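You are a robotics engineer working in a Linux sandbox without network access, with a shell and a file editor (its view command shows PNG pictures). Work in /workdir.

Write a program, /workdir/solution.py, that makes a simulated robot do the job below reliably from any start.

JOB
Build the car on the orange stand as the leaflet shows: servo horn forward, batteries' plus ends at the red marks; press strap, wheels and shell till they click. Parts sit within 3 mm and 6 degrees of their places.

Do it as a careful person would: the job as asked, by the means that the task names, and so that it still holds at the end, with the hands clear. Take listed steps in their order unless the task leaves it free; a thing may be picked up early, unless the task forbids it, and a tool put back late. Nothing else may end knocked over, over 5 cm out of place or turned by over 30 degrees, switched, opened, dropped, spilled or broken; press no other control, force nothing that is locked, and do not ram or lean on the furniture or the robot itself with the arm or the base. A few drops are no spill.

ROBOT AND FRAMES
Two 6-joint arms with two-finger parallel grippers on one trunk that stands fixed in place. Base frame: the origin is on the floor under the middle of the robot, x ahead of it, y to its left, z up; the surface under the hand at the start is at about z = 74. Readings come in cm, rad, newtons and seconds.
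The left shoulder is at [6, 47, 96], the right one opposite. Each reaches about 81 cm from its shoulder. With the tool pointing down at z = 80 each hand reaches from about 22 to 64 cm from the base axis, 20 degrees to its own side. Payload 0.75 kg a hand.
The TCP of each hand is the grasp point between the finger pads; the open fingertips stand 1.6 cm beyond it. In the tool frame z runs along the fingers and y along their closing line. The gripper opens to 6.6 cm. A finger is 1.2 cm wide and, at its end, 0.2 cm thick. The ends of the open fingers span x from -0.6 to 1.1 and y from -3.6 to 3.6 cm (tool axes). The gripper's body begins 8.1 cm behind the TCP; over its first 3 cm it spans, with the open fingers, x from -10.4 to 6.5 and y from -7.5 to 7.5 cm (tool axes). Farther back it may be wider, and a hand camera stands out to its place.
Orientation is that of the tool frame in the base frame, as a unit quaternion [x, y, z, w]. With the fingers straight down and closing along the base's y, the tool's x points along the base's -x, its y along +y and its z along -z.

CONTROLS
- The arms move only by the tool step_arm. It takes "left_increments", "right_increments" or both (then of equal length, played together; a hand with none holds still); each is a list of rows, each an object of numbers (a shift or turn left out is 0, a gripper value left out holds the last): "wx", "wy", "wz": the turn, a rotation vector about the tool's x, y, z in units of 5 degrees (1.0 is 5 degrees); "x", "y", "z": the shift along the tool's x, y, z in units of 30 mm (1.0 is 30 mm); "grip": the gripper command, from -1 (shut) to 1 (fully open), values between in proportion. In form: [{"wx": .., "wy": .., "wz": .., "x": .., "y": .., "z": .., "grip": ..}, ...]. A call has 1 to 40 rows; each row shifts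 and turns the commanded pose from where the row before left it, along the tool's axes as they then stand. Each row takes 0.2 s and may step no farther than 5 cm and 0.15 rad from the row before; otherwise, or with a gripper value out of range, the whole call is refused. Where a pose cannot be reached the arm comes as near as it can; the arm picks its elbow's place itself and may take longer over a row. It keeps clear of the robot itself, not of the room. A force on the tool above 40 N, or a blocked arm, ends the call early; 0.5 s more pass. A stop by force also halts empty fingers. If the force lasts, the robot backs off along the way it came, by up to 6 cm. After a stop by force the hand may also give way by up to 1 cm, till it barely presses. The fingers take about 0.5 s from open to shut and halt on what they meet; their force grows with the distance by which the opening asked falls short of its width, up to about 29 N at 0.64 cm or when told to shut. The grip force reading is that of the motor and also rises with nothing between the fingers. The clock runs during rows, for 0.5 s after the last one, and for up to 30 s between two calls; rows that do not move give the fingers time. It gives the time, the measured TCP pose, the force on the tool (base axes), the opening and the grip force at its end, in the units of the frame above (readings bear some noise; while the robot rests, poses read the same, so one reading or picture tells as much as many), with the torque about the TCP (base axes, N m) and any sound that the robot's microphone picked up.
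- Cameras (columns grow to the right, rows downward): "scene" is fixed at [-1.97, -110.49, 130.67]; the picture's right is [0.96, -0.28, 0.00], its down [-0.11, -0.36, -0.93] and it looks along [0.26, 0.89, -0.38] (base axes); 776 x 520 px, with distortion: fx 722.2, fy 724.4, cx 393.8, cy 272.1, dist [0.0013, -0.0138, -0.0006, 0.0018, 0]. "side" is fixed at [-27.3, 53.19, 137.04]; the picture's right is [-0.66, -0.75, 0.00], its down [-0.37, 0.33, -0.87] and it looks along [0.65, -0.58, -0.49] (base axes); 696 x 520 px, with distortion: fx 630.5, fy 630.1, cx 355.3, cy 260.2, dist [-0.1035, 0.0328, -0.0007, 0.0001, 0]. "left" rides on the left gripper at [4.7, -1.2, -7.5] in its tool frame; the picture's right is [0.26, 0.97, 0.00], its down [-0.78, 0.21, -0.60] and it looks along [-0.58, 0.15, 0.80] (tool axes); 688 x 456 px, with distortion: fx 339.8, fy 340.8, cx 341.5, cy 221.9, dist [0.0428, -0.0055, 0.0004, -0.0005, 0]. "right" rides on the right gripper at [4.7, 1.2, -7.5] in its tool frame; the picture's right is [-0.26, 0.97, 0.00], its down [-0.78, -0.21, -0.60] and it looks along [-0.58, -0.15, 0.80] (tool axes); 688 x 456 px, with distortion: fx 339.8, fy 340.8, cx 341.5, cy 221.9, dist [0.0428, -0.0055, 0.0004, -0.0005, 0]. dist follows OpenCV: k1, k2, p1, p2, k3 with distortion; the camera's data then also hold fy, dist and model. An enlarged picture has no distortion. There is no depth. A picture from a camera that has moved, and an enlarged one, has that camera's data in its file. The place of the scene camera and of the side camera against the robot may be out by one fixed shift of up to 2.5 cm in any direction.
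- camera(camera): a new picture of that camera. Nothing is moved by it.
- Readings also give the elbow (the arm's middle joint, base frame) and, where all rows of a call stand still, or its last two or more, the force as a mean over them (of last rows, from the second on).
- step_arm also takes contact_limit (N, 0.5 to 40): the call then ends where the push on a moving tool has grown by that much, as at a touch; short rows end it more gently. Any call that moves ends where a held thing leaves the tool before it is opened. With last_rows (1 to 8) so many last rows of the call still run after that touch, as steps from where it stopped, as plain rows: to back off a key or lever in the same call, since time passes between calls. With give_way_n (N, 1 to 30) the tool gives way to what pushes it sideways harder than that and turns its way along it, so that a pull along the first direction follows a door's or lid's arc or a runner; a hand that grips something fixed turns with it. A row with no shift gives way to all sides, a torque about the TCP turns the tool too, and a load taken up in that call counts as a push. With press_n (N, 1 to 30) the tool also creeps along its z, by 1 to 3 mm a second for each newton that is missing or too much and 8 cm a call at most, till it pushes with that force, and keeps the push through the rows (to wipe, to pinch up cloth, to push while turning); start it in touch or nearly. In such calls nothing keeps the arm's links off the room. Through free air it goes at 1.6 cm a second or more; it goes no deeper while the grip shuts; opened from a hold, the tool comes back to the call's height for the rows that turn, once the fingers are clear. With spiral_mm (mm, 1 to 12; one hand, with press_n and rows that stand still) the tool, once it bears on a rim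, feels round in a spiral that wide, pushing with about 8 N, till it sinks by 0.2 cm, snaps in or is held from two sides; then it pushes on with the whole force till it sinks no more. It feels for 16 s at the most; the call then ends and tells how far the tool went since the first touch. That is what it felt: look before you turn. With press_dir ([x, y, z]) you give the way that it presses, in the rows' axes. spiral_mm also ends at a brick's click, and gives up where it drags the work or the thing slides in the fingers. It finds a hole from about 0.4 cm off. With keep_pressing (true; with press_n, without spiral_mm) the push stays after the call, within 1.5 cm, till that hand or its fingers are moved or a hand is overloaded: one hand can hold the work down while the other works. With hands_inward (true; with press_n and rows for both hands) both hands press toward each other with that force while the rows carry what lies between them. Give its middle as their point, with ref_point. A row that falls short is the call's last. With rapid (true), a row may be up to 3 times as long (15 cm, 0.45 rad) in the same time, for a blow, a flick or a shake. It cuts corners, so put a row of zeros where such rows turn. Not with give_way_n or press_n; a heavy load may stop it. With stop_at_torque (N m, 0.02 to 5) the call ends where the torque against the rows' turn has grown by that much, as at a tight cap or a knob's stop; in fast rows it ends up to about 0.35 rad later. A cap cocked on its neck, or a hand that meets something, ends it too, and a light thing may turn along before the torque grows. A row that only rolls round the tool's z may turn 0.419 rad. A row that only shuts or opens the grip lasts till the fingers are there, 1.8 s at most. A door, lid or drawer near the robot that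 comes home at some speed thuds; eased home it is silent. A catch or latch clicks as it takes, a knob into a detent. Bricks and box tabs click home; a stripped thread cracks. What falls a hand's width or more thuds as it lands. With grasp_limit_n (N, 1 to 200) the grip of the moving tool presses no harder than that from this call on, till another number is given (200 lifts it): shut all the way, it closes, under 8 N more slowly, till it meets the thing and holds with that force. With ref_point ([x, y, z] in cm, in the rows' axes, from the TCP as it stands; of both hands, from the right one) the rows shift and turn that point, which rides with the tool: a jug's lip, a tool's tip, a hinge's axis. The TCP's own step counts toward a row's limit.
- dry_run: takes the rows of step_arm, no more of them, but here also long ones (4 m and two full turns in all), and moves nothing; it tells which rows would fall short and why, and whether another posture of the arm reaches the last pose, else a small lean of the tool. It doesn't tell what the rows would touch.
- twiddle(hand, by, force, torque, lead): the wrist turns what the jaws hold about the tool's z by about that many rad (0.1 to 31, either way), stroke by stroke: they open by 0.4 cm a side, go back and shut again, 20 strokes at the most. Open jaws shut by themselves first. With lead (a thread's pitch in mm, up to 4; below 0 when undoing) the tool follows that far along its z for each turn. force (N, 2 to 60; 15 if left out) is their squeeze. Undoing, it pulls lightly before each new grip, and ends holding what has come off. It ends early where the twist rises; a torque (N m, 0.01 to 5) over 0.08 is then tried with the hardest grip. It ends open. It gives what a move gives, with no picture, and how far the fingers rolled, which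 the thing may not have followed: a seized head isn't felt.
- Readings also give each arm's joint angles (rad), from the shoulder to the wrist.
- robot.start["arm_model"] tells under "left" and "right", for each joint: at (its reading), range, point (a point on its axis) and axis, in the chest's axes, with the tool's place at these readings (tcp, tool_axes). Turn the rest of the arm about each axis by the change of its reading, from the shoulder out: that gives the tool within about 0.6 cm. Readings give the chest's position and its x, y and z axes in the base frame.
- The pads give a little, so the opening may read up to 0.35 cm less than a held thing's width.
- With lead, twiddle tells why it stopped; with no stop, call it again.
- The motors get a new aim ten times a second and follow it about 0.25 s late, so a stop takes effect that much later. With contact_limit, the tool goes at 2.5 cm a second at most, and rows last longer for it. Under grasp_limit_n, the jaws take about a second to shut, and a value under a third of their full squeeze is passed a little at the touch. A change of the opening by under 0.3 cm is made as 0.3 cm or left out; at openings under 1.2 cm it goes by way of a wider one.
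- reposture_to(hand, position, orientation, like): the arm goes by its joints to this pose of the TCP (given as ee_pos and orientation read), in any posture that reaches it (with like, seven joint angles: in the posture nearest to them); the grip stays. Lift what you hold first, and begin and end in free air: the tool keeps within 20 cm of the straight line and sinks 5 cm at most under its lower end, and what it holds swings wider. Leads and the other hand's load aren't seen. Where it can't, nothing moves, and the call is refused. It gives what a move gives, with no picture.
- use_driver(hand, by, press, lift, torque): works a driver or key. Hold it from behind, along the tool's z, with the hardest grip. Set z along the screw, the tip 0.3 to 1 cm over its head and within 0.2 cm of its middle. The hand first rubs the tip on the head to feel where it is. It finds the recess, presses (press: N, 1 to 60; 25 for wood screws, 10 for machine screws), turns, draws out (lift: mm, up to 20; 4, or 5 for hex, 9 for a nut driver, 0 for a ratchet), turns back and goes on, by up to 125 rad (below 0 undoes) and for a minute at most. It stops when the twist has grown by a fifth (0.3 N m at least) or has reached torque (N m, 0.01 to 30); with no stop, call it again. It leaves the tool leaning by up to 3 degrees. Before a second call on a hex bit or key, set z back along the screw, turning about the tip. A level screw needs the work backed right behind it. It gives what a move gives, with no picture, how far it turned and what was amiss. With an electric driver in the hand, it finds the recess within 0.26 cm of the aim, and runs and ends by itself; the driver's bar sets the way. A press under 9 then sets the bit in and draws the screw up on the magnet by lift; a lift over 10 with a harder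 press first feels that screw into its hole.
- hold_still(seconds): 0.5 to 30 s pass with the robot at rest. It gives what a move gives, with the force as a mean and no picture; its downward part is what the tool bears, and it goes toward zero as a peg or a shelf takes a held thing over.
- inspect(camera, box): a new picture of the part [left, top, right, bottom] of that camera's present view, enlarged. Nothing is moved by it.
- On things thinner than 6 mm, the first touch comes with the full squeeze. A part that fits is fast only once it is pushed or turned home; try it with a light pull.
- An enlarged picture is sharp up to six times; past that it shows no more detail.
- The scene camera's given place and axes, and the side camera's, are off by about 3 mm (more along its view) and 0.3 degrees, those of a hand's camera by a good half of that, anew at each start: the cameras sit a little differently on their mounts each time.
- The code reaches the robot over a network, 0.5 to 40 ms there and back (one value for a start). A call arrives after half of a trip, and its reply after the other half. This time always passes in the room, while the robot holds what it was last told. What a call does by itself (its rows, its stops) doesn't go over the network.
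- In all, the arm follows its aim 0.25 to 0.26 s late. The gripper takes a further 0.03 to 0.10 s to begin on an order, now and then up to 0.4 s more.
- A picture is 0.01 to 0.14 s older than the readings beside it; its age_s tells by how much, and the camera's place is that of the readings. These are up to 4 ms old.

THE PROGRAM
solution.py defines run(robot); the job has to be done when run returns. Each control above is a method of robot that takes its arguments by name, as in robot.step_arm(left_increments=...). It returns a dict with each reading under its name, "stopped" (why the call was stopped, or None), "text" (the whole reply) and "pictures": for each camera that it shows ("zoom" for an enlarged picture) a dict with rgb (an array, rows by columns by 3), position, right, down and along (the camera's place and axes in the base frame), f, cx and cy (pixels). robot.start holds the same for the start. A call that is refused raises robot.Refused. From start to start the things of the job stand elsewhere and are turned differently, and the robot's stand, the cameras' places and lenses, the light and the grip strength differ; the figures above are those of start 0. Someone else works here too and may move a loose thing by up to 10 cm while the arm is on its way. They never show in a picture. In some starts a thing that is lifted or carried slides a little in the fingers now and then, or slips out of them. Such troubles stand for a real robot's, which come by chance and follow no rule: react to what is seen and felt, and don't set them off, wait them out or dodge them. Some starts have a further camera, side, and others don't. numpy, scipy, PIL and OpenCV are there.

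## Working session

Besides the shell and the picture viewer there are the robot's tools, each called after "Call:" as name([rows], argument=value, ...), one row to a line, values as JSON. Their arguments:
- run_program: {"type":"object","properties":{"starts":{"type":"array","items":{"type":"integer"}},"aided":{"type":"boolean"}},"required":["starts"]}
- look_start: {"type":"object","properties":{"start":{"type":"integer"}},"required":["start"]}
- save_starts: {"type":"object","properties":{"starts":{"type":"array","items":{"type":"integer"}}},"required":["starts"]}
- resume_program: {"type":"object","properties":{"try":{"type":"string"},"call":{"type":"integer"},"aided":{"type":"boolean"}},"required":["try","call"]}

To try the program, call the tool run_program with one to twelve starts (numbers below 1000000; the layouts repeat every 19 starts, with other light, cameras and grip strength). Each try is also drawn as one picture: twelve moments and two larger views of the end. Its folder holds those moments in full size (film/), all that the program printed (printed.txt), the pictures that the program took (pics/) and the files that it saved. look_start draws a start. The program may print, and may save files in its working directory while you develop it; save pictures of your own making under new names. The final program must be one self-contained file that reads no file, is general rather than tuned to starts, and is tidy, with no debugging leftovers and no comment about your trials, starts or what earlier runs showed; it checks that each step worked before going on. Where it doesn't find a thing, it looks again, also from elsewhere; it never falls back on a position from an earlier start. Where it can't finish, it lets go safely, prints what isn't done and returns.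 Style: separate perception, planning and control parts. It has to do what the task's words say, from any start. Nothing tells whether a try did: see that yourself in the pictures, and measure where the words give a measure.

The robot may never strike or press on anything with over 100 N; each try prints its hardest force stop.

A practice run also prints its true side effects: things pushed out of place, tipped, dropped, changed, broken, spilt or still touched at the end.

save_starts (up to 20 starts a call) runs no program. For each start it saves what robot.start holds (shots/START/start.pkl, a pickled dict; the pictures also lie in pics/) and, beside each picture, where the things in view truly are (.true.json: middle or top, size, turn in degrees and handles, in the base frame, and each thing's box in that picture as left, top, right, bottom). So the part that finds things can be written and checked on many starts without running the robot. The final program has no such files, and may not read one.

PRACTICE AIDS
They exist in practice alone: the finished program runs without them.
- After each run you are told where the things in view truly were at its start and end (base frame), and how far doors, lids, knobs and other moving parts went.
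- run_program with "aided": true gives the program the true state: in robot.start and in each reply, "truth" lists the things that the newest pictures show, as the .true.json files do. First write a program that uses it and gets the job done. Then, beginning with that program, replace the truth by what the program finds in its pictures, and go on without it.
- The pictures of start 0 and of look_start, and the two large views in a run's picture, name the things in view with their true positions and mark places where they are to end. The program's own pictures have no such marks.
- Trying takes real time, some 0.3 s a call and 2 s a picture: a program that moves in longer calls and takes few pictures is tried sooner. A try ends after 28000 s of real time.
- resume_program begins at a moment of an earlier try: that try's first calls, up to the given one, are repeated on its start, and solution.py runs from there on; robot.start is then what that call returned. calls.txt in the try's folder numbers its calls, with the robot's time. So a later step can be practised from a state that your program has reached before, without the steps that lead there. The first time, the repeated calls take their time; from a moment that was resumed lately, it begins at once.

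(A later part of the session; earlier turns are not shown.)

```bash
cd /workdir; sed -n 1,420p solution.py
```

```text
"""Builds the model car on its stand with two soft-jointed arms.

Lengths are in cm and angles in rad. A pose is a 4 x 4 matrix. The world frame is that of the
cutting mat's grid, which lies close to the robot's base frame.
"""
import contextlib
import itertools
import math
import time

import cv2
import numpy as np
from scipy.spatial import ConvexHull
from scipy.spatial.distance import cdist
from scipy.spatial.transform import Rotation


# ======================================================================================
# Geometry
# ======================================================================================

X, Y, Z = np.eye(3)
DEG = math.pi / 180


def turn(vector):
    """Rotation matrix of a rotation vector."""
    return cv2.Rodrigues(np.asarray(vector, float))[0]


def turn_vector(matrix):
    return Rotation.from_matrix(matrix).as_rotvec()


def pose(position=(0, 0, 0), rotation=None):
    result = np.eye(4)
    result[:3, 3] = position
    if rotation is not None:
        result[:3, :3] = rotation
    return result


def flat_pose(x, y, z, yaw=0.0):
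    return pose((x, y, z), turn(yaw * Z))


def inverse(frame):
    return pose(-frame[:3, :3].T @ frame[:3, 3], frame[:3, :3].T)


def carry(frame, points):
    return np.asarray(points, float) @ frame[:3, :3].T + frame[:3, 3]


def shifted(frame, shift):
    return pose(shift) @ frame


def nudged(frame, step):
    """The frame after a shift (step[:3]) and a turn about its own origin (step[3:])."""
    return pose(frame[:3, 3] + step[:3], turn(step[3:]) @ frame[:3, :3])


def difference(frame, origin):
    """The step that nudges `origin` into `frame`."""
    return np.r_[frame[:3, 3] - origin[:3, 3], turn_vector(frame[:3, :3] @ origin[:3, :3].T)]


def wrap(value, period=2 * math.pi):
    return (value + period / 2) % period - period / 2


def unit(vectors):
    vectors = np.asarray(vectors, float)
    return vectors / np.maximum(np.linalg.norm(vectors, axis=-1, keepdims=True), 1e-12)


def tukey(residuals, reach):
    return np.clip(1 - (residuals / reach) ** 2, 0, 1) ** 2


TABLE_Z = 74.0
GRID = 2.0
MAT_COLOUR = np.array([150, 180, 195], np.float32)
REACHABLE = np.array([(18, -55), (72, 55)])
FULL_OPENING = 6.6


# ======================================================================================
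# Shapes: every thing is a set of painted convex solids
# ======================================================================================

class Solid:
    """Its edges are matched to pictures if it is `outlined`; those of a `rough` one only from the side or from below."""

    def __init__(self, corners, paint="grey", outlined=True, rough=False):
        corners = np.asarray(corners, float)
        hull = ConvexHull(corners)
        self.paint, self.outlined, self.rough = paint, outlined, rough
        self.corners = corners[hull.vertices]
        self.planes = np.unique(np.round(hull.equations, 6) + 0.0, axis=0)
        self.edges = []
        for face, neighbours in enumerate(hull.neighbors):
            for skipped, other in enumerate(neighbours):
                first, second = hull.equations[face, :3], hull.equations[other, :3]
                if face < other and first @ second < 0.99999:
                    self.edges.append([*corners[np.delete(hull.simplices[face], skipped)], first, second])

    def depth(self, points):
        """Negative inside, and outside no more than the distance to the solid."""
        return (points @ self.planes[:, :3].T + self.planes[:, 3]).max(-1)


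def box(xs, ys, zs, paint="grey", outlined=True):
    return Solid(list(itertools.product(xs, ys, zs)), paint, outlined)


def rod(axis, centre, radii, stations, paint="grey", flats=np.inf, sides=32):
    """A body of revolution along axis 0, 1 or 2, optionally flattened above and below."""
    angles = (np.arange(sides) + 0.5) * 2 * np.pi / sides
    rings = []
    for radius, station in zip(np.broadcast_to(radii, len(stations)), stations):
        ring = radius * np.c_[np.cos(angles), np.sin(angles)]
        ring[:, 1] = np.clip(ring[:, 1], -flats, flats)
        rings.append(np.insert(ring + centre, axis, station, axis=1))
    return Solid(np.vstack(rings), paint)


class Shape:
    """`slack` is how deep a ray may graze it; with a `span` over 1 it also masks what shows against it."""

    def __init__(self, solids, slack=0.004, span=1):
        self.solids, self.slack, self.span = solids, slack, span
        self.corners = np.vstack([s.corners for s in solids])
        self.low, self.high = self.corners.min(0), self.corners.max(0)
        self.first_corner = np.cumsum([0] + [len(s.corners) for s in solids])
        self.middle, self.middles = (self.low + self.high) / 2, np.array([s.corners.mean(0) for s in solids])
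        self.radius = np.linalg.norm(self.corners - self.middle, axis=1).max()
        self.paints = sorted({s.paint for s in solids})
        self.bounds = self if len(solids) == 1 else Shape([box(*zip(self.low, self.high))])
        self.edges = np.array([edge for s in solids if s.outlined for edge in s.edges]).reshape(-1, 4, 3)
        self.edge_paints = np.array([s.paint for s in solids if s.outlined for _ in s.edges])
        self.rough_edges = np.array([s.rough for s in solids if s.outlined for _ in s.edges])
        self.planes = np.vstack([s.planes for s in solids]).astype(np.float32)
        self.first_plane = np.cumsum([0] + [len(s.planes) for s in solids[:-1]])

    def narrowed(self, share):
        return Shape([Solid(s.corners * (1, share, 1), s.paint, s.outlined, s.rough) for s in self.solids])

    def painted(self, paint):
        return Shape([s for s in self.solids if s.paint == paint])

    def depth(self, points):
        heights = np.asarray(points, np.float32) @ self.planes[:, :3].T + self.planes[:, 3]
        return np.maximum.reduceat(heights, self.first_plane, axis=-1).min(-1)

    def entries(self, eye, targets, shrink=0.0):
        """For each ray from the eye and each solid, where it enters (1 is at the target; inf for a miss)."""
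        rates = (targets - eye).astype(np.float32) @ self.planes[:, :3].T
        heights = (self.planes[:, :3] @ eye + self.planes[:, 3] + shrink).astype(np.float32)
        rates[np.abs(rates) < 1e-9] = 1e-9
        crossings = -heights / rates
        enter = np.maximum.reduceat(np.where(rates < 0, crossings, 0), self.first_plane, axis=1)
        leave = np.minimum.reduceat(np.where(rates > 0, crossings, np.inf), self.first_plane, axis=1)
        return np.where(enter < leave, enter, np.inf)

    def hides(self, eye, targets, shrink=0.004):
        return (self.entries(eye, targets, shrink) < 1).any(1)


def room(points, margins, obstacles):
    """By how much the points keep their margins from the table and the obstacles, which are shapes with their poses."""
    margins = np.broadcast_to(margins, points.shape[:-1]).ravel()
    points = points.reshape(-1, 3)
    least = (points[:, 2] - TABLE_Z - margins).min()
    gaps = cdist(np.reshape([carry(frame, shape.middle) for shape, frame in obstacles], (-1, 3)), points)
    for (shape, frame), gap, nearest in zip(obstacles, gaps, gaps.min(1)):
        if nearest < shape.radius + 2.5:
            local = (points - frame[:3, 3]) @ frame[:3, :3]
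            near = np.nonzero(gap < shape.radius + 2.5)[0]
            near = near[(np.abs(local[near] - shape.middle) < shape.high - shape.middle + 2.5).all(1)]
            if len(near):
                least = min(least, (shape.depth(local[near]) - margins[near]).min())
    return least


def both_sides(make):
    return [solid for side in (-1, 1) for solid in make(side)]


def sided(side, *values):
    return [side * value for value in values]


# The chassis' origin is the middle of its plate's top; the car's front points to -x.
CHASSIS_HEIGHT = 5.25
BAY_PITCH = 1.374
AXLES_X, AXLE_Z = (-4.604, 4.823), 0.789
RED_TABS = [(-1.5, -3.51, -3.245), (0.5, -3.51, -3.245), (-0.5, 1.32, 1.57), (1.5, 1.32, 1.57)]

STAND = Shape([
    box((-7.15, 7.25), (-3.58, 3.58), (-CHASSIS_HEIGHT, -4.72), "orange"),
    box((-6.36, 5.79), (-1.3, 1.3), (-4.72, -0.3), "orange", outlined=False),
    box((-5.96, 5.96), (-2.38, 2.38), (-0.3, 0)),
    box((-3.168, 1.56), (-2.89, 2.89), (-0.3, 0)),
    box((-6.95, -5.96), (-2.1, 2.1), (-0.3, 0.3), "black", outlined=False),
    box((5.7, 6.65), (-1.6, 0.7), (0, 2.16), outlined=False),
    box((4.6, 5.3), (0.5, 0.8), (0, 1.4), outlined=False),
    box((-3.497, -3.255), (-2.435, 2.435), (0, 0.744)),
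    box((1.33, 1.56), (-2.907, 2.907), (0, 0.744)),
    box((-5.939, -5.721), (-1.088, 1.088), (0, 0.487)),
    box((-3.609, -3.497), (-1.088, 1.088), (0, 0.487)),
    box((1.56, 1.775), (-1, 1), (0, 0.297)),
    box((4.312, 4.589), (-1, 1), (0, 0.297)),
    *[box((-3.168, 1.31), k * BAY_PITCH + np.array([-0.13, 0.13]), (0, 0.476)) for k in range(-2, 3)],
    *[box((low, high), k * BAY_PITCH + np.array([-0.39, 0.39]), (0.734, 0.785), "red") for k, low, high in RED_TABS],
    *both_sides(lambda s: [
        box((-5.721, -3.609), sided(s, 0.83, 1.088), (0, 0.487)),
        box((1.775, 4.312), sided(s, 1.0, 1.305), (0, 0.412)),
        *[box((x - 0.088, x + 0.088), sided(s, 1.076, 1.297), (0.412, 0.587), "red") for x in (2.347, 3.865)],
        *[box((x - 0.386, x + 0.386), sided(s, 1.959, 2.473), (0, 1.15)) for x in AXLES_X],
        *[rod(1, (x, AXLE_Z), 0.143, sided(s, 2.473, 3.14), sides=12) for x in AXLES_X],
        box((-0.49, 0.69), sided(s, 2.89, 3.53), (-0.3, 0.225)),
        box((-0.39, 0.59), sided(s, 3.07, 3.23), (0.225, 0.55))])])

MOTOR = Shape([
    rod(0, (0, 0), (1, 1, 0.85), (-0.73, 1.07, 1.22), "grey", flats=0.77),
    rod(0, (0, 0), 1, (-1.22, -0.73), "red", flats=0.77),
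    rod(0, (0, 0), 0.465, (-1.38, -1.22), "red", sides=16),
    rod(0, (0, 0), 0.28, (1.22, 1.33), sides=12),
    rod(0, (0, 0), 0.41, (1.54, 2.03), "brass", sides=16)])

SERVO = Shape([
    box((-0.99, 0.99), (-0.79, 0.79), (-0.85, 0.85), "blue"),
    rod(2, (-0.435, 0), 0.3, (0.85, 0.93), "white", sides=16),
    box((-0.635, -0.235), (-0.75, 0.75), (0.93, 1.01), "white"),
    rod(2, (-0.435, 0), 0.11, (1.01, 1.07), "black", sides=12)])

STRAP = Shape([
    box((-0.595, 0.595), (-1.215, 1.215), (0.505, 0.635), "red"),
    *both_sides(lambda s: [box((-0.595, 0.595), sided(s, 1.06, 1.215), (-0.635, 0.505), "red")])])

BATTERY = Shape([
    rod(0, (0, 0), 0.535, (-2.2, -2.185)),
    rod(0, (0, 0), 0.522, (-2.185, 1.32), "yellow"),
    rod(0, (0, 0), 0.522, (1.32, 2.04), "white"),
    rod(0, (0, 0), 0.19, (2.04, 2.2), sides=12)])

# A wheel's spokes face its +y.
WHEEL = Shape([
    rod(1, (0, 0), (0.86, 1.17, 1.225, 1.245, 1.225, 1.17, 0.86), (-0.49, -0.425, -0.36, 0, 0.36, 0.425, 0.49), "tyre"),
    rod(1, (0, 0), 0.83, (-0.495, 0.495), "tyre")])

CABIN = [(-2.347, 2.535), (0.1, 3.75), (3.15, 3.75), (5.2, 2.535)]
BODY = [(-7.4, 2.4, 1.3), (-6.6, 3.4, 1.9), (-4.5, 3.7, 2.4), (5.0, 3.7, 2.45), (7.0, 3.5, 2.4), (7.4, 2.9, 2.2)]
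SHELL = Shape([
    Solid([(x, s * y, z) for s in (-1, 1) for x, half, top in BODY for y, z in ((half, 0), (half, top - 0.5), (half - 0.8, top))],
          "blue", rough=True),
    *[box((x - 1.6, x + 1.6), (-3.72, 3.72), (-0.03, 1.0), "blue", outlined=False) for x in AXLES_X],
    Solid([(x, s * 2.33, z) for s in (-1, 1) for x, z in CABIN], "black"),
    box((-0.205, 3.354), (-2.215, 2.215), (3.75, 3.844), "blue"),
    rod(2, (1.527, 0), 1.127, (3.844, 3.854), "white"),
    box((6.515, 7.485), (-3.175, 3.175), (3.095, 3.2), "black"),
    *both_sides(lambda s: [box((-4.45, -3.15), sided(s, 0.48, 0.82), (2.5, 2.51), "white"),
                           box((-1.7, -1.1), sided(s, 2.3, 3.1), (2.5, 2.9), "blue", outlined=False)])])

WHEEL_RACK = Shape([box((-1.77, 1.77), (-4.13, 4.13), (0, 0.41), "rack"),
                    *both_sides(lambda s: [box((-1.25, 1.25), sided(s, 1.45, 3.15), (0.41, 0.7), "rack", outlined=False)])])
BATTERY_RACK = Shape([box((-3, 3), (-8, 8), (0, 0.4), "rack")])

# The leaflet's origin is the middle of its foot.
LEAFLET = Shape([Solid([(x, y, z) for y in (-21, 21) for x, z in ((0, 0), (11.6, 28.7), (14.5, 0))], "paper")])
LEAFLET_ZONE = Shape([Solid([(x, y, z) for y in (-32, 32) for x, z in ((7, 0), (18.6, 28.7), (25, 0))])])

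# The wall behind the desk, and the end of the desk that is taken up by other things, from the stand's foot.
WALL = Shape([box((25.3, 45), (-90, 90), (0, 60))])
CLUTTER = Shape([box((2, 25.3), (-90, -43), (0, 18))])

# The arms stand on a plinth, given in the base frame.
PLINTH = Shape([box((-30, 18.4), (-80, 80), (60, 83.9))])


def finger_solids(opening):
    """The tool's frame lies midway between the fingertips, with z pointing out of the hand."""
    half = opening / 2 - 0.01
    return both_sides(lambda s: [
        Solid([(x, s * (half + y), 0) for x in (-0.495, 0.495) for y in (0, 0.15)]
              + [(x, s * (half + y), -4) for x in (-1.93, 1.27) for y in (0.39, 1.95)], "black"),
        box((-2.9, 2.7), sided(s, half + 0.39, half + 2.5), (-9.7, -4), outlined=False)])


def finger_mask(width):
    """What the fingers hide from their camera while they hold a thing of this width."""
    return Shape(finger_solids(width + 0.1)[::2] + finger_solids(width + 0.7)[1::2], -0.02)


FINGERTIPS = pose((0.38, 0, 1.5))


# ======================================================================================
# The kinds of part, how they may be held, and where they go
# ======================================================================================

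def cycle(axis, count):
    return [pose(rotation=turn(2 * math.pi * k / count * axis)) for k in range(count)]


class Grip:
    """The tool's pose in the part's frame, the width between the fingers, and how poor a hold it is."""

    def __init__(self, frame, width, cost):
        self.frame, self.width, self.cost = frame, width, cost


def grips(centre, closing, width, depths, lean_limit=180, slides=(0,), cost=0.0, down=-Z):
    """Holds with this closing line, leant about it in steps from the way `down`; earlier depths and slides are the better ones."""
    result = []
    for lean in np.arange(-lean_limit, min(lean_limit, 175) + 1, 7.5):
        along = turn(lean * DEG * closing) @ down
        for (d, depth), (s, slide), across in itertools.product(enumerate(depths), enumerate(slides), (closing, -closing)):
            frame = pose(centre + depth * along + slide * np.cross(closing, down), np.c_[np.cross(across, along), across, along])
            result.append(Grip(frame, width, cost + 0.6 * d + 0.2 * s))
    return result


class Kind:
    """A kind of part.

    mark: the paint that gives it away, and the least and most area that this covers
    twins: the turns that leave it the same
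    rests: the ways it can lie, upright first, each with the height of its origin
    lead: how far from its seat it is still clear of the chassis
    mouth: how near its seat it gets only if it has found the way in
    poise: its pose from the seat when it is let go, if it is laid in with its -x end first
    berth: how far the fingers keep from everything else at its seat
    play: the most misfit at which it counts as seated
    gives: the shares of its width that it may shrink to in a grip
    topple: the most that it may be tilted when it is put down
    """

    def __init__(self, name, shape, mark, holds, twins, rests, lead, mouth=0.0, poise=None, berth=0.06, play=0.36,
                 clicks=False, gives=(), topple=20 * DEG):
        self.name, self.shape, self.grips, self.twins = name, shape, holds, np.array(twins)
        self.paint, self.areas = mark[0], mark[1:]
        self.gripped = [shape] + [shape.narrowed(share) for share in gives]
        self.backdrop = Shape(shape.solids, -0.08, span=4)
        self.rests = [pose(height * Z, turn(tilt * DEG * axis)) for axis, tilt, height in rests]
        self.lead, self.mouth, self.poise = lead, mouth, poise
        self.berth, self.play, self.clicks, self.topple = berth, play, clicks, topple

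    def twin_near(self, frame, other):
        twins = frame @ self.twins
        return twins[(twins[:, :3, :3] * other[:3, :3]).sum((1, 2)).argmax()]

    def misfit(self, frame, other):
        """How far at most a point of the part moves from one pose to the other. A round part's roll does not count."""
        step = difference(self.twin_near(frame, other), other)
        if len(self.twins) > 2:
            axis = unit(other[:3, :3] @ turn_vector(self.twins[1, :3, :3]))
            step[3:] -= (step[3:] @ axis) * axis
        return np.linalg.norm(step[:3]) + self.shape.radius * np.linalg.norm(step[3:])

    def tilt(self, frame):
        """How far the part is from upright."""
        return math.acos(np.clip((frame @ self.twins)[:, 2, 2].max(), -1, 1))

    def attitudes(self):
        """Turns of the part that leave no gap of more than some 15 degrees among all that it can have."""
        ups = []
        for up in unit(sorted(itertools.product(range(-3, 4), repeat=3), key=lambda v: (np.abs(v).sum(), -v[2]))[1:]):
            if all((self.twins[:, :3, :3] @ up @ other).max() < math.cos(17 * DEG) for other in ups):
                ups.append(up)
        return [turn(yaw * DEG * Z) @ Rotation.align_vectors([Z], [up])[0].as_matrix() for up in ups for yaw in range(0, 360, 20)]

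    def lowest(self, frame):
        return carry(frame, self.shape.corners)[:, 2].min()

    def askew(self, frame):
        """Poses on one of its lower edges, from which the part is sure to fall into this pose."""
        corners, middle, tipped = carry(frame, self.shape.corners), carry(frame, self.shape.middle), []
        base = corners[corners[:, 2] < self.lowest(frame) + 0.04]
        for axis in (side * axis for axis in frame[:3, :3].T if abs(axis[2]) < 0.1 for side in (-1, 1)):
            way = np.cross(axis, Z)
            edge = base[(base @ way).argmax()]
            angle = min(self.topple, 0.82 * math.atan2((edge - middle) @ way, (middle - edge)[2]))
            if angle > 5 * DEG:
                other = pose(edge, turn(angle * axis)) @ shifted(frame, -edge)
                tipped.append(shifted(other, (self.lowest(frame) - self.lowest(other)) * Z))
        return tipped


MOTORS = Kind("motor", MOTOR, ("red", 0.2, 7),
              grips(0.06 * X, Y, 2.0, (0.15, 0.0), 45) + grips(0.33 * X, X, 3.41, (0.25,), 90, cost=3)
              + grips(0.06 * X, Z, 1.54, (0.15,), 30, cost=3, down=-Y), cycle(X, 2),
              [(X, 0, 0.77), (X, 90, 1.0), (X, 45, 1.0), (X, -45, 1.0)], lead=0.6, poise=pose((0.2, 0, 0.19), turn(-7.5 * DEG * Y)), play=0.24)
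STRAPS = Kind("strap", STRAP, ("red", 0.3, 9),
              grips(0 * X, Y, 2.43, (0.3, 0.1)) + grips(0.45 * Z, X, 1.19, (0.0,), cost=2), cycle(Z, 2),
              [(X, 0, 0.635), (Y, 90, 0.595), (X, 90, 1.215), (X, 180, 0.635)], lead=1.0, mouth=0.4, play=0.5, clicks=True)
SERVOS = Kind("servo", SERVO, ("blue", 0.4, 12),
              grips(0 * X, Y, 1.58, (0.1, -0.15)) + grips(0 * X, X, 1.98, (-0.15, -0.35), cost=0.5), cycle(Z, 1),
              [(X, 0, 0.85), (X, 90, 0.79), (X, -90, 0.79), (Y, 90, 0.99), (Y, -90, 0.99), (X, 180, 1.0)], lead=0.65, mouth=0.2)
BATTERIES = Kind("battery", BATTERY, ("yellow", 0.8, 9),
                 grips(0 * X, Y, 1.04, (0.12, 0.0), 30, slides=(-0.65, 0, 0.65))
                 + grips(0 * X, Y, 1.04, (0.05,), 52.5, slides=(0, -1.4, 1.4), cost=5) + grips(0 * X, X, 4.4, (0.1,), 0, cost=6), cycle(X, 48),
                 [(X, 0, 0.52)], lead=1.0, poise=pose((0.2, 0, 0.52), turn(-10 * DEG * Y)), berth=0.25)
WHEELS = Kind("wheel", WHEEL, ("rack", 1, 14),
              grips(0 * X, X, 2.48, (0.35, 0.22, 0.1), 60, slides=(0.1, 0.25, 0.38))
              + grips(0 * X, X, 2.48, (0.08,), 90, cost=2.5) + grips(0 * X, Y, 0.98, (0.0,), 0, cost=4), cycle(Y, 48),
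              [(X, 0, 1.24), (X, 90, 0.49), (X, -90, 0.49)], lead=0.8, mouth=0.3, berth=0.24, play=0.5, clicks=True, topple=10 * DEG)
SHELLS = Kind("shell", SHELL, ("blue", 12, 200),
              grips(np.array([1.0, 0, 3.2]), Y, 4.63, (0.35, 0.2), 45)
              + both_sides(lambda s: grips(np.array([0.1, s * 3.6, 1.15]), Y, 0.25, (0.0,), 52.5, cost=8, down=Z)
                           + grips(np.array([1.5, s * 2.7, 1.2]), Z, 2.4, (0.0,), 30, cost=8, down=-s * Y)), cycle(Z, 1),
              [(X, 0, 0.0), (Y, -168, 3.58), (X, 90, 3.7), (X, -90, 3.7)], lead=1.1, mouth=0.6, play=0.7, clicks=True, gives=[0.92],
              topple=62 * DEG)
KINDS = SHELLS, STRAPS, SERVOS, MOTORS, BATTERIES, WHEELS


class Step:
    """A part's seat on the chassis, and the side that it comes in from."""
```

```bash
cd /workdir; cat dev/vb.py; python dev/vb.py 058; ls runs/058_start204 runs/058_start204/pics | head -30
```

```text
import sys,glob,cv2,numpy as np
# for each run: the enlarged picture that shows most yellow (all batteries in their bays), and the last film frame
tiles=[]
for d in sorted(sum((glob.glob(f'/workdir/runs/{r}_start*') for r in sys.argv[1:]),[])):
    fs=sorted(glob.glob(d+'/pics/*_zoom.png'),key=lambda f:int(f.split('/')[-1].split('_')[0]));best=(0,None)
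    for f in fs:
        im=cv2.imread(f);h=cv2.cvtColor(im,cv2.COLOR_BGR2HSV)
        y=((h[...,0]>18)&(h[...,0]<34)&(h[...,1]>120)&(h[...,2]>110)).mean();r=(((h[...,0]<5)|(h[...,0]>172))&(h[...,1]>120)).mean()
        if y*(r>0.004)>best[0]: best=(y,im,f)
    t=cv2.resize(best[1],(480,318));cv2.putText(t,d.split('_')[-1],(5,20),0,0.7,(255,0,255),2);tiles.append(t)
while len(tiles)%2: tiles.append(0*tiles[0])
n=4 if len(tiles)%4==0 and len(tiles)>4 else 2
cv2.imwrite('/workdir/dev/s.png',np.vstack([np.hstack(tiles[i:i+n]) for i in range(0,len(tiles),n)]))
runs/058_start204:
calls.txt
film
film.png
pics
printed.txt
solution.py

runs/058_start204/pics:
000_left.json
000_left.png
000_right.json
000_right.png
000_scene.json
000_scene.png
000_side.json
000_side.png
003_right.json
003_right.png
006_right.json
006_right.png
007_zoom.json
007_zoom.png
008_zoom.json
008_zoom.png
009_left.json
009_left.png
011_left.json
011_left.png
012_zoom.json
```

```bash
cd /workdir; sed -n 420,900p solution.py
```

```text
    """A part's seat on the chassis, and the side that it comes in from."""

    def __init__(self, title, kind, position, yaw=0, entry=Z):
        self.title, self.kind, self.entry = title, kind, entry
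        self.seat = flat_pose(*position, yaw * DEG)
        self.release = self.seat if kind.poise is None else self.seat @ kind.poise


STEPS = [
    Step("motor", MOTORS, (3.03, 0, 0.78)),
    Step("motor strap", STRAPS, (3.11, 0, 1.16)),
    Step("steering servo", SERVOS, (-4.665, 0, 0.85)),
    *[Step(f"battery in bay {int(k + 2.5)}", BATTERIES, (-0.96, k * BAY_PITCH, 0.52), yaw)
      for k, yaw in ((-1.5, 180), (0.5, 180), (-0.5, 0), (1.5, 0))],
    *[Step(f"{end} {name} wheel", WHEELS, (x - 0.02, side * 3.0, AXLE_Z + 0.035), 90 - 90 * side, side * Y)
      for name, side in (("left", -1), ("right", 1)) for end, x in zip(("front", "rear"), AXLES_X)],
    Step("body shell", SHELLS, (0, 0, 0))]


# ======================================================================================
# Perception: pictures and the mat's grid
# ======================================================================================

class View:
    """A picture with its lens; `frame` is the camera's pose (x right, y down, z ahead)."""

    def __init__(self, picture, frame=None):
        self.rgb = picture["rgb"]
        self.height, self.width = self.rgb.shape[:2]
        self.f = picture["f"]
        self.lens = np.array([[self.f, 0, picture["cx"]],
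                              [0, picture.get("fy", self.f), picture["cy"]], [0, 0, 1]])
        self.distortion = np.array(picture.get("dist", np.zeros(5)), float)
        axes = np.array([picture["right"], picture["down"], picture["along"]]).T
        self.stated = pose(picture["position"], Rotation.from_matrix(axes).as_matrix())
        self.frame = self.stated if frame is None else frame
        self.mat, self.hand = MAT_COLOUR, []
        self.maps = {}

    def reframe(self, change):
        self.frame, self.hand = change @ self.frame, [(shape, change @ frame) for shape, frame in self.hand]

    def rays(self, pixels):
        """Directions in the camera's frame, with z = 1."""
        pixels = np.asarray(pixels, float).reshape(-1, 1, 2)
        flat = cv2.undistortPoints(pixels, self.lens, self.distortion).reshape(-1, 2) if len(pixels) else pixels[:, 0]
        return np.c_[flat, np.ones(len(flat))]

    def pixels(self, local):
        """Where points of the camera's frame show in the picture."""
        depth = np.maximum(local[..., 2], 0.05)
        x, y = np.clip(local[..., 0] / depth, -4, 4), np.clip(local[..., 1] / depth, -4, 4)
        k1, k2, p1, p2, _ = self.distortion
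        r2 = np.minimum(x * x + y * y, 2.0)
        radial = 1 + k1 * r2 + k2 * r2 * r2
        u = x * radial + 2 * p1 * x * y + p2 * (r2 + 2 * x * x)
        v = y * radial + p1 * (r2 + 2 * y * y) + 2 * p2 * x * y
        return np.stack([u * self.lens[0, 0] + self.lens[0, 2], v * self.lens[1, 1] + self.lens[1, 2]], -1)

    def project(self, points):
        return self.pixels(carry(inverse(self.frame), points))

    def on_plane(self, pixels, height):
        """World points at the given height that show at these pixels."""
        directions = self.rays(pixels) @ self.frame[:3, :3].T
        origin = self.frame[:3, 3]
        return origin + directions * ((height - origin[2]) / np.minimum(directions[:, 2:], -1e-3))

    def box_round(self, points):
        """A box of the picture's shape round these points, a sixth of the picture or more."""
        pixels, size = self.project(points), np.array([self.width, self.height])
        low, high = np.clip(pixels.min(0), 0, size), np.clip(pixels.max(0), 0, size)
        half = size * np.clip(((high - low + 12) / size).max(), 1 / 6, 0.9) / 2
        middle = np.clip((low + high) / 2, half, size - half)
        return [int(v) for v in np.r_[middle - half, middle + half]]

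    def inside(self, pixels, border=0):
        u, v = pixels[..., 0], pixels[..., 1]
        return (u >= border) & (v >= border) & (u <= self.width - 1 - border) & (v <= self.height - 1 - border)


def line_points(view):
    """Sub-pixel points on the mat's pale lines, and the lines' directions there."""
    image = view.rgb.astype(np.float32)
    red, green, blue = cv2.split(cv2.GaussianBlur(image, (0, 0), 2.0))
    on_mat = (blue > 1.04 * red) & (green > 1.03 * red) & (blue < 2.2 * red) & (green > 45)
    on_mat = cv2.erode(on_mat.astype(np.uint8), np.ones((3, 3), np.uint8)) > 0
    grey = cv2.GaussianBlur(0.6 * image[..., 0] + 0.4 * image[..., 1], (0, 0), 1.3)
    gy, gx = np.gradient(grey)
    gxy, gxx = np.gradient(gx)
    gyy = np.gradient(gy, axis=0)
    mean, spread = (gxx + gyy) / 2, np.hypot((gxx - gyy) / 2, gxy)
    across, along = mean - spread, mean + spread
    ridge = on_mat & (-across > 0.004 * grey) & (np.abs(along) < -0.4 * across)
    ridge[:4] = ridge[-4:] = ridge[:, :4] = ridge[:, -4:] = False
    rows, columns = np.nonzero(ridge)
    angle = 0.5 * np.arctan2(-2 * gxy[ridge], gyy[ridge] - gxx[ridge])
    normal = np.c_[np.cos(angle), np.sin(angle)]
    offset = normal * (-(gx[ridge] * normal[:, 0] + gy[ridge] * normal[:, 1]) / across[ridge])[:, None]
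    centred = (np.abs(offset) <= 0.55).all(1)
    points, normal = (np.c_[columns, rows] + offset)[centred], normal[centred]
    flanks = [sample(grey, points + side * 5 * normal) for side in (-1, 1)]
    even = np.abs(flanks[0] - flanks[1]) < 0.1 * flanks[0]
    return points[even], np.c_[-normal[:, 1], normal[:, 0]][even]


def sample(image, pixels):
    """Bilinear values of an image at an array of pixels of any shape."""
    flat = np.asarray(pixels, np.float32).reshape(-1, 2)
    if not len(flat):
        return np.zeros(np.shape(pixels)[:-1] + image.shape[2:], np.float32)
    padded = np.resize(flat, (-(-len(flat) // 256), 256, 2))
    values = cv2.remap(image, padded, None, cv2.INTER_LINEAR, borderMode=cv2.BORDER_REPLICATE)
    return values.reshape(-1, *image.shape[2:])[:len(flat)].reshape(np.shape(pixels)[:-1] + image.shape[2:])


def line_pieces(view, points, rays):
    """Straight runs of line points: the normal of each one's plane through the camera, and its size."""
    marks = np.zeros((view.height, view.width), np.uint8)
    cells = np.round(points).astype(int)
    marks[cells[:, 1], cells[:, 0]] = 1
    labels = cv2.connectedComponents(marks)[1][cells[:, 1], cells[:, 0]]
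    normals, sizes = [], []
    for label in np.nonzero(np.bincount(labels) >= 8)[0]:
        members = unit(rays[labels == label])
        values, vectors = np.linalg.eigh(members.T @ members)
        if math.sqrt(max(values[0], 0) / len(members)) * view.f < 0.5:
            normals.append(vectors[:, 0])
            sizes.append(len(members))
    return np.reshape(normals, (-1, 3)), np.array(sizes, float)


def square_to_grid(normals, sizes, rotation):
    """Turns the camera until the straight runs lie along the world's x and y."""
    for reach in (0.16, 0.12, 0.08, 0.05, 0.03, 0.02, 0.02):
        world = normals @ rotation.T
        axes = np.eye(3)[(np.abs(world[:, 1]) < np.abs(world[:, 0])).astype(int)]
        residuals, jacobian = (world * axes).sum(1), np.cross(world, axes)
        weights = tukey(residuals, reach) * np.minimum(sizes, 40) ** 2
        step = np.linalg.solve(jacobian.T @ (jacobian * weights[:, None]) + 5 * np.eye(3),
                               jacobian.T @ (weights * residuals))
        rotation = turn(-step) @ rotation
    return rotation


def snap_to_grid(view, rays, planes, frame):
    """The camera pose nearest to `frame` that puts the line points on the grid, with its quality."""
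    rotation, position = frame[:3, :3], frame[:3, 3].copy()
    world = planes @ rotation.T
    axis = (np.abs(world[:, 0]) < np.abs(world[:, 1])).astype(int)
    directions = unit(rays) @ rotation.T
    usable = (np.abs(world[:, :2]).min(1) < 0.1) & (directions[:, 2] < -0.25)
    if min(np.count_nonzero(usable & (axis == a)) for a in (0, 1)) < 25:
        return frame, 0, np.inf
    rays, axis, directions = rays[usable], axis[usable], directions[usable]
    index = np.arange(len(rays))
    heights = (position[2] - TABLE_Z) + np.arange(-1.5, 1.5, 0.03)
    slopes = directions[index, axis] / -directions[:, 2]
    phases = np.exp(2j * np.pi * heights[:, None] * slopes / GRID) * directions[:, 2] ** 2
    sums = np.array([phases[:, axis == a].sum(1) for a in (0, 1)])
    best = np.abs(sums).sum(0).argmax()
    position[2] = TABLE_Z + heights[best]
    position[:2] += wrap(-np.angle(sums[:, best]) * GRID / (2 * np.pi) - position[:2], GRID)
    frame = pose(position, rotation)
    for reach in (9, 6, 4, 2.5, 1.5, 1, 1):
        directions = rays @ frame[:3, :3].T
        depth = (frame[2, 3] - TABLE_Z) / np.maximum(-directions[:, 2], 1e-3)
        spans = directions * depth[:, None]
        gradient = np.eye(3)[axis]
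        gradient[:, 2] = directions[index, axis] / np.maximum(-directions[:, 2], 1e-3)
        scale = view.f / depth / np.linalg.norm((gradient @ frame[:3, :3])[:, :2], axis=1)
        residuals = wrap((frame[:3, 3] + spans)[index, axis], GRID) * scale
        jacobian = np.c_[gradient, np.cross(spans, gradient)] * scale[:, None]
        weights = tukey(residuals, np.minimum(reach, 0.3 * GRID * scale)) * (GRID * scale > 6)
        information = jacobian.T @ (jacobian * weights[:, None]) + 1e-3 * np.eye(6)
        frame = nudged(frame, -np.linalg.solve(information, jacobian.T @ (weights * residuals)))
    doubt = 1.5 * math.sqrt(np.trace(np.linalg.inv(information)[:3, :3]))
    return frame, int(np.count_nonzero(weights > 0.4)), doubt


def camera_from_grid(view, guess):
    """The camera's true pose as the grid shows it, or None where too little of it is seen."""
    points, tangents = line_points(view)
    if len(points) < 120:
        return None
    rays = view.rays(points)
    planes = unit(np.cross(rays, view.rays(points + tangents)))
    normals, sizes = line_pieces(view, points, rays)
    starts = [guess]
    if len(sizes) > 5:
        starts.append(pose(guess[:3, 3], square_to_grid(normals, sizes, guess[:3, :3])))
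    frame, count, doubt = max((snap_to_grid(view, rays, planes, start) for start in starts), key=lambda r: r[1])
    if count < max(150, 0.3 * len(points)) or doubt > 0.06:
        return None
    frame[:2, 3] = guess[:2, 3] + wrap(frame[:2, 3] - guess[:2, 3], GRID)
    return frame


# ======================================================================================
# Perception: fitting a shape's edges to pictures
# ======================================================================================

def paint_map(view, paint):
    """A picture that is high where the given paint is; for plain paints, the log brightness."""
    if paint not in view.maps:
        red, green, blue = cv2.split(cv2.GaussianBlur(view.rgb.astype(np.float32), (0, 0), 0.8))
        if paint == "red":
            result = 2.5 * (red - green) / (red + green + 30)
        elif paint == "orange":
            result = 2.0 * (red - blue) / (red + blue + 30)
        elif paint == "yellow":
            result = 2.0 * (0.5 * (red + green) - blue) / (0.5 * (red + green) + blue + 30)
        elif paint == "blue":
            result = 2.5 * (blue - 0.5 * (red + green)) / (blue + 0.5 * (red + green) + 30)
        elif paint in ("white", "paper"):
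            result = np.log(np.minimum(red, blue) + 12)
        elif paint in ("black", "rack"):
            result = -np.log(np.maximum(red, blue) + 12)
        else:
            result = np.log(0.4 * red + 0.4 * green + 0.2 * blue + 12)
        view.maps[paint] = result
    return view.maps[paint]


class Outline:
    """Points on the edges that a shape shows to a view, each with the picture's edges near it."""

    def __init__(self, view, shape, frame, obstacles, reach, spacing):
        eye = carry(inverse(frame), view.frame[:3, 3])
        starts, ends, first, second = shape.edges.transpose(1, 0, 2)
        sight = unit(eye - (starts + ends) / 2)
        facing = np.array([(first * sight).sum(1), (second * sight).sum(1)])
        rim = (facing.max(0) > 0) & (facing.min(0) <= 0)
        crease = (facing.min(0) > 0.1) & ((first * second).sum(1) < 0.75)
        lengths = np.linalg.norm(view.project(carry(frame, starts)) - view.project(carry(frame, ends)), axis=1)
        wanted = (rim | crease) & ~(shape.rough_edges & (unit(eye)[2] > 0.35))
        counts = np.diff(np.floor(np.r_[0, np.cumsum(np.minimum(lengths, 1500) * wanted)] / spacing)).astype(int)
        edge = np.repeat(np.arange(len(counts)), counts)
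        share = (np.arange(len(edge)) - np.repeat(np.cumsum(counts) - counts, counts) + 0.5) / counts[edge]
        points = starts[edge] + (ends - starts)[edge] * share[:, None]
        seen = view.inside(view.project(carry(frame, points)), reach + 2)
        seen[seen] = ~shape.hides(eye, points[seen])
        seen[seen] = ~hidden(view, carry(frame, points[seen]), obstacles)
        edge, self.points, self.view = edge[seen], points[seen], view
        self.pixels = view.project(carry(frame, self.points))
        tangents = unit(view.project(carry(frame, self.points + 0.01 * unit(ends - starts)[edge])) - self.pixels)
        self.normals = np.c_[-tangents[:, 1], tangents[:, 0]]
        outward = view.project(carry(frame, self.points + 0.01 * (first + second)[edge])) - self.pixels
        self.normals *= np.where((self.normals * outward).sum(1) < 0, -1, 1)[:, None]
        self.paints = np.where(rim[edge] & ~np.isin(shape.edge_paints[edge], ("brass", "tyre")), shape.edge_paints[edge], "grey")
        self.search(tangents, reach)

    def search(self, tangents, reach):
        """Finds the steps in each point's profile; a painted rim has to step down outwards."""
        steps = np.arange(-reach - 2, reach + 3)
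        spots = (self.pixels[:, None, None] + steps[:, None, None] * self.normals[:, None, None]
                 + np.array([-2, 0, 2])[:, None] * tangents[:, None, None])
        slopes = np.zeros((len(spots), len(steps) - 2))
        for paint in set(self.paints):
            chosen = self.paints == paint
            profiles = sample(paint_map(self.view, paint), spots[chosen]).mean(2)
            drop = profiles[:, :-2] - profiles[:, 2:]
            slopes[chosen] = np.abs(drop) if paint == "grey" else np.maximum(drop, 0)
        before, here, after = slopes[:, :-2], slopes[:, 1:-1], slopes[:, 2:]
        peak = (here > before) & (here >= after) & (here > 0.035)
        self.offsets = steps[2:-2] + np.where(peak, (before - after) / np.minimum(2 * (before + after - 2 * here), -1e-9), 0)
        self.strengths = np.where(peak, here / (here + 0.15), 0) * np.where(self.paints == "grey", 0.6, 1)[:, None]

    def match(self, frame, width):
        """For each point the miss to its best edge in pixels, and the weight of that match."""
        moved = ((self.view.project(carry(frame, self.points)) - self.pixels) * self.normals).sum(1)
        misses = moved[:, None] - self.offsets
        weights = self.strengths * np.exp(-0.5 * (misses / width) ** 2)
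        best = np.arange(len(misses)), weights.argmax(1)
        return misses[best], weights[best]

    def jacobian(self, frame):
        camera = self.view.frame
        world = carry(frame, self.points)
        local = carry(inverse(camera), world)
        gradient = np.c_[self.normals, -(self.normals * local[:, :2]).sum(1) / local[:, 2]]
        gradient = (gradient * (self.view.f / local[:, 2:])) @ camera[:3, :3].T
        return np.c_[gradient, np.cross(world - frame[:3, 3], gradient)]


def stiffness(shifts, turns, axes=None):
    """Information matrix of a pose that is known within these spreads along and about the axes."""
    basis = np.kron(np.eye(2), np.eye(3) if axes is None else axes)
    return basis @ np.diag(1 / np.r_[np.broadcast_to(shifts, 3), np.broadcast_to(turns, 3)] ** 2) @ basis.T


def fit_shape(views, shape, start, prior, obstacles=(), reach=0.25, anchor=None, spacing=6):
    """Refines a shape's pose. Returns it with the share of its outline that lies on edges, and with how crisply
    it does, where short sides count almost as much as long ones."""
    frame, anchor = start, start if anchor is None else anchor
    while True:
        scales = [v.f / np.linalg.norm(v.frame[:3, 3] - frame[:3, 3]) for v in views]
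        reaches = [int(np.clip(reach * scale, 3, 40)) for scale in scales]
        outlines = [Outline(v, shape, frame, obstacles, r, spacing) for v, r in zip(views, reaches)]
        if sum(len(o.points) for o in outlines) < 12:
            return frame, 0.0, 0.0
        for share in (0.6, 0.45, 0.35, 0.28):
            information, pull = prior.copy(), prior @ difference(frame, anchor)
            for outline, pixels in zip(outlines, reaches):
                misses, weights = outline.match(frame, pixels * share)
                jacobian = outline.jacobian(frame)
                weights = weights / (2 * pixels * share) ** 2
                information += jacobian.T @ (jacobian * weights[:, None])
                pull += jacobian.T @ (weights * misses)
            frame = nudged(frame, -np.linalg.solve(information, pull))
        if max(reaches) <= 5:
            break
        reach *= 0.55
    weights = np.concatenate([o.match(frame, 1.2 + 0.008 * scale)[1] for o, scale in zip(outlines, scales)])
    rarity = np.concatenate([np.exp(6 * (o.normals @ o.normals.T - 1)).sum(1) ** -0.8 for o in outlines])
    return frame, np.minimum(weights / 0.25, 1).mean(), np.average(np.minimum(weights / 0.5, 1), weights=rarity)


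# ======================================================================================
# Perception: finding things by their colours
# ======================================================================================

def mat_colour(view):
    image = cv2.GaussianBlur(view.rgb, (0, 0), 1.0)[::3, ::3].astype(np.float32)
    red, green, blue = cv2.split(image)
    on_mat = (blue > 1.12 * red) & (green > 1.06 * red) & (blue < 1.7 * red) & (green > 60)
    return np.median(image[on_mat], axis=0) if on_mat.mean() > 0.02 else MAT_COLOUR


def band(values, *limits):
    """Rises from 0 to 1 between the first two limits, and falls again between any further two."""
    return np.interp(values, limits, (0, 1, 1, 0)[:len(limits)]).astype(np.float32)


def likeness(rgb, mat):
    """For each paint, how much each pixel looks like it, with the mat as the standard of colour."""
    image = rgb.astype(np.float32) * (MAT_COLOUR / mat / MAT_COLOUR[2]) + 0.02
    hue, depth, light = cv2.split(cv2.cvtColor(image, cv2.COLOR_RGB2HSV))
    hue, blueness = wrap(hue - 120, 360) + 120, band(1 - image[..., 1] / image[..., 2], 0.125, 0.175)
    pale, dim = 1 - band(depth, 0.13, 0.21), 1 - band(depth, 0.3, 0.5)
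    return {
        "red": band(hue, -30, -18, 11, 18) * band(depth, 0.3, 0.45) * band(light, 0.2, 0.3),
        "orange": band(hue, 3, 10, 26, 32) * band(depth, 0.45, 0.58) * band(light, 0.15, 0.25),
        "yellow": band(hue, 34, 41, 60, 70) * band(depth, 0.42, 0.55) * band(light, 0.35, 0.5),
        "brass": band(hue, 20, 30, 60, 75) * band(depth, 0.12, 0.25),
        "blue": band(hue, 195, 203, 235, 250) * blueness * band(depth, 0.2, 0.28) * band(light, 0.22, 0.32),
        "white": pale * band(light, 0.6, 0.9),
        "paper": (1 - band(depth, 0.2, 0.3)) * (1 - band(hue, 100, 180)) * band(light, 0.5, 0.7),
        "grey": np.maximum(pale, dim * (1 - band(light, 0.5, 0.7))) * band(light, 0.15, 0.3),
        "tyre": dim * (1 - band(light, 0.7, 0.95)),
        "rack": dim * (1 - band(light, 0.52, 0.68)),
        "black": (1 - band(light, 0.28, 0.5)) * (1 - band(depth, 0.5, 0.7)),
        "mat": band(hue, 165, 185, 225, 240) * band(depth, 0.08, 0.15, 0.4, 0.5) * band(light, 0.4, 0.55) * (1 - blueness)}


def colours(view):
    if "colours" not in view.maps:
        view.maps["colours"] = likeness(cv2.GaussianBlur(view.rgb, (0, 0), 0.7), view.mat)
    return view.maps["colours"]


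def hidden(view, points, obstacles, margin=0.0):
    covered = np.zeros(len(points), bool)
    for shape, frame in [*view.hand, *obstacles]:
        local = inverse(frame)
        eye = carry(local, view.frame[:3, 3])
        targets = eye + shape.span * (carry(local, points) - eye)
        near = np.nonzero(shape.bounds.hides(eye, targets, -0.7) & ~covered)[0]
        covered[near] = shape.hides(eye, targets[near], min(shape.slack, -margin) if margin else shape.slack)
    return covered


def blobs(view, paint, height, areas, obstacles, flat=()):
    """Middles of the patches of a paint whose area at that height is within the range, largest first.
    What obstacles hide is left out, and so is what shows against the `flat` things."""
    rows, columns = np.nonzero(colours(view)[paint][::2, ::2] > 0.5)
    if not len(rows):
        return []
    points = view.on_plane(2.0 * np.c_[columns, rows], height)
    usable = (points[:, :2] > REACHABLE[0]).all(1) & (points[:, :2] < REACHABLE[1]).all(1)
    usable[usable] = ~hidden(view, points[usable], obstacles, 0.25)
    usable[usable] = ~hidden(view, view.on_plane(2.0 * np.c_[columns, rows][usable], TABLE_Z), flat, 0.25)
    rows, columns, points = rows[usable], columns[usable], points[usable]
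    marks = np.zeros((view.height // 2 + 1, view.width // 2 + 1), np.uint8)
    marks[rows, columns] = 1
    labels = cv2.connectedComponents(cv2.dilate(marks, np.ones((3, 3), np.uint8)))[1][rows, columns]
    sizes = (2 * carry(inverse(view.frame), points)[:, 2] / view.f) ** 2
    found = [(sizes[labels == label].sum(), points[labels == label].mean(0)) for label in np.unique(labels)]
    return [middle for area, middle in sorted(found, key=lambda pair: -pair[0]) if areas[0] < area < areas[1]]


class Patch:
    """The part of a view round a place, against which paintings of a shape are matched."""
    RADIUS = 26

    def __init__(self, view, shape, middle, slide, obstacles):
        self.view, self.shape = view, shape
        depth = carry(inverse(view.frame), middle)[2]
        slant = np.linalg.norm(middle - view.frame[:3, 3]) / depth
        self.scale = self.RADIUS * depth / (shape.radius * view.f * slant)
        self.slide = int(slide * self.RADIUS / shape.radius) + 1
        self.size = 2 * (self.RADIUS + 4)
        span = self.size + 2 * self.slide
        self.corner = view.project(middle) - span / 2 / self.scale
        pixels = self.corner + np.stack(np.meshgrid(np.arange(span), np.arange(span)), -1) / self.scale
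        flat = pixels.reshape(-1, 2)
        self.seen = (view.inside(flat) & ~hidden(view, view.on_plane(flat, middle[2]), obstacles)).reshape(span, span)
        smooth = cv2.GaussianBlur(view.rgb, (0, 0), max(0.5, 0.4 / self.scale))
        self.likeness = likeness(sample(smooth, pixels), view.mat)
        self.evidence = {paint: ((self.likeness[paint] - 0.3 - 0.5 * self.likeness["mat"]) / 0.7 * self.seen).astype(np.float32)
                         for paint in shape.paints}

    def painting(self, frame):
        """For each pixel the number of the paint that the shape shows there, or -1."""
        canvas = np.full((self.size, self.size), -1, np.int16)
        offsets = self.view.project(carry(frame, self.shape.corners)) - self.view.project(carry(frame, self.shape.middle))
        pixels = np.round((offsets * self.scale + self.size / 2) * 16).astype(np.int32)
        middles = carry(frame, self.shape.middles)
        for k in np.argsort(middles[:, 2] - 0.1 * np.linalg.norm(middles - self.view.frame[:3, 3], axis=1)):
            outline = cv2.convexHull(pixels[self.shape.first_corner[k]:self.shape.first_corner[k + 1]])
            cv2.fillConvexPoly(canvas, outline, self.shape.paints.index(self.shape.solids[k].paint), shift=4)
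        return canvas

    def match(self, frame):
        """The pose slid sideways to where the colours agree best, and the evidence for it."""
        canvas = self.painting(frame)
        scores = sum(cv2.matchTemplate(self.evidence[paint], (canvas == k).astype(np.float32), cv2.TM_CCORR)
                     for k, paint in enumerate(self.shape.paints))
        _, score, _, place = cv2.minMaxLoc(scores)
        middle = carry(frame, self.shape.middle)
        pixel = self.corner + (np.array(place) + self.size / 2) / self.scale
        return shifted(frame, self.view.on_plane(pixel, middle[2])[0] - middle), score

    def agreement(self, frame):
        """How well the visible part of the shape has its colours (1 at best), and how much of it is visible."""
        canvas, inner = self.painting(frame), np.s_[self.slide:-self.slide, self.slide:-self.slide]
        visible = np.count_nonzero(self.seen[inner] & (canvas >= 0))
        score = sum(self.evidence[paint][inner][canvas == k].sum() for k, paint in enumerate(self.shape.paints))
        return score / max(visible, 1), visible / max(np.count_nonzero(canvas >= 0), 1)


class Sighting:
    """A fitted pose with the share of its outline on edges, the agreement of its colours, and the share in view."""

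    def __init__(self, views, shape, start, prior, obstacles, reach):
        self.frame, self.edges, self.crispness = fit_shape(views, shape, start, prior, obstacles, reach)
        patches = [Patch(view, shape, carry(self.frame, shape.middle), 0, obstacles) for view in views]
        self.colours, self.visible = max((patch.agreement(self.frame) for patch in patches), key=lambda pair: pair[1])
        self.merit = self.edges + self.colours

    def beats(self, edges, colours, visible):
        return self.edges > edges and self.colours > colours and self.visible > visible


ON_TABLE = stiffness((1, 1, 0.01), (0.2 * DEG, 0.2 * DEG, 20 * DEG))
PROPPED = stiffness((0.1, 0.1, 0.03), 1.5 * DEG)


def recognise(views, shape, spot, rests, obstacles, prior=ON_TABLE, finalists=3):
    """The best sighting of a shape that lies near a spot in one of these ways, turned anyhow."""
    frames = [flat_pose(*spot, yaw) @ rest for rest in rests for yaw in np.arange(0, 360, 12) * DEG]
    frames = [shifted(frame, (spot - carry(frame, shape.middle)) * (1, 1, 0)) for frame in frames]
    middle = np.mean([carry(frame, shape.middle) for frame in frames], axis=0)
    patch = Patch(views[-1], shape, middle, 0.2 + 0.9 * shape.radius, obstacles)
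    chosen = []
    for frame, _ in sorted((patch.match(patch.match(frame)[0]) for frame in frames), key=lambda pair: -pair[1]):
        if len(chosen) < finalists and all(np.linalg.norm(difference(frame, other)[3:]) > 30 * DEG for other in chosen):
            turned = (patch.match(nudged(frame, np.r_[0, 0, 0, 0, 0, yaw * DEG])) for yaw in (0, -3, 3, -6, 6))
            chosen.append(max(turned, key=lambda pair: pair[1])[0])
    sightings = [Sighting(views, shape, frame, prior, obstacles, 0.2 + 0.08 * shape.radius) for frame in chosen]
    sightings += [Sighting(views, shape, seen.frame, prior, obstacles, 0.2) for seen in sorted(sightings, key=lambda seen: -seen.merit)[:2]]
    return max(sightings, key=lambda seen: seen.merit)


def recognise_askew(views, kind, spot, obstacles):
    """Sightings from two sides of a part that lies near a spot in any attitude."""
    shape, eyes = kind.shape, np.array([view.frame[:3, 3] for view in views])
    patches = [Patch(view, shape, spot, 1.5 + 0.6 * shape.radius, obstacles) for view in views]

    def match(frame):
        slid, scores = zip(*(patch.match(frame) for patch in patches))
```

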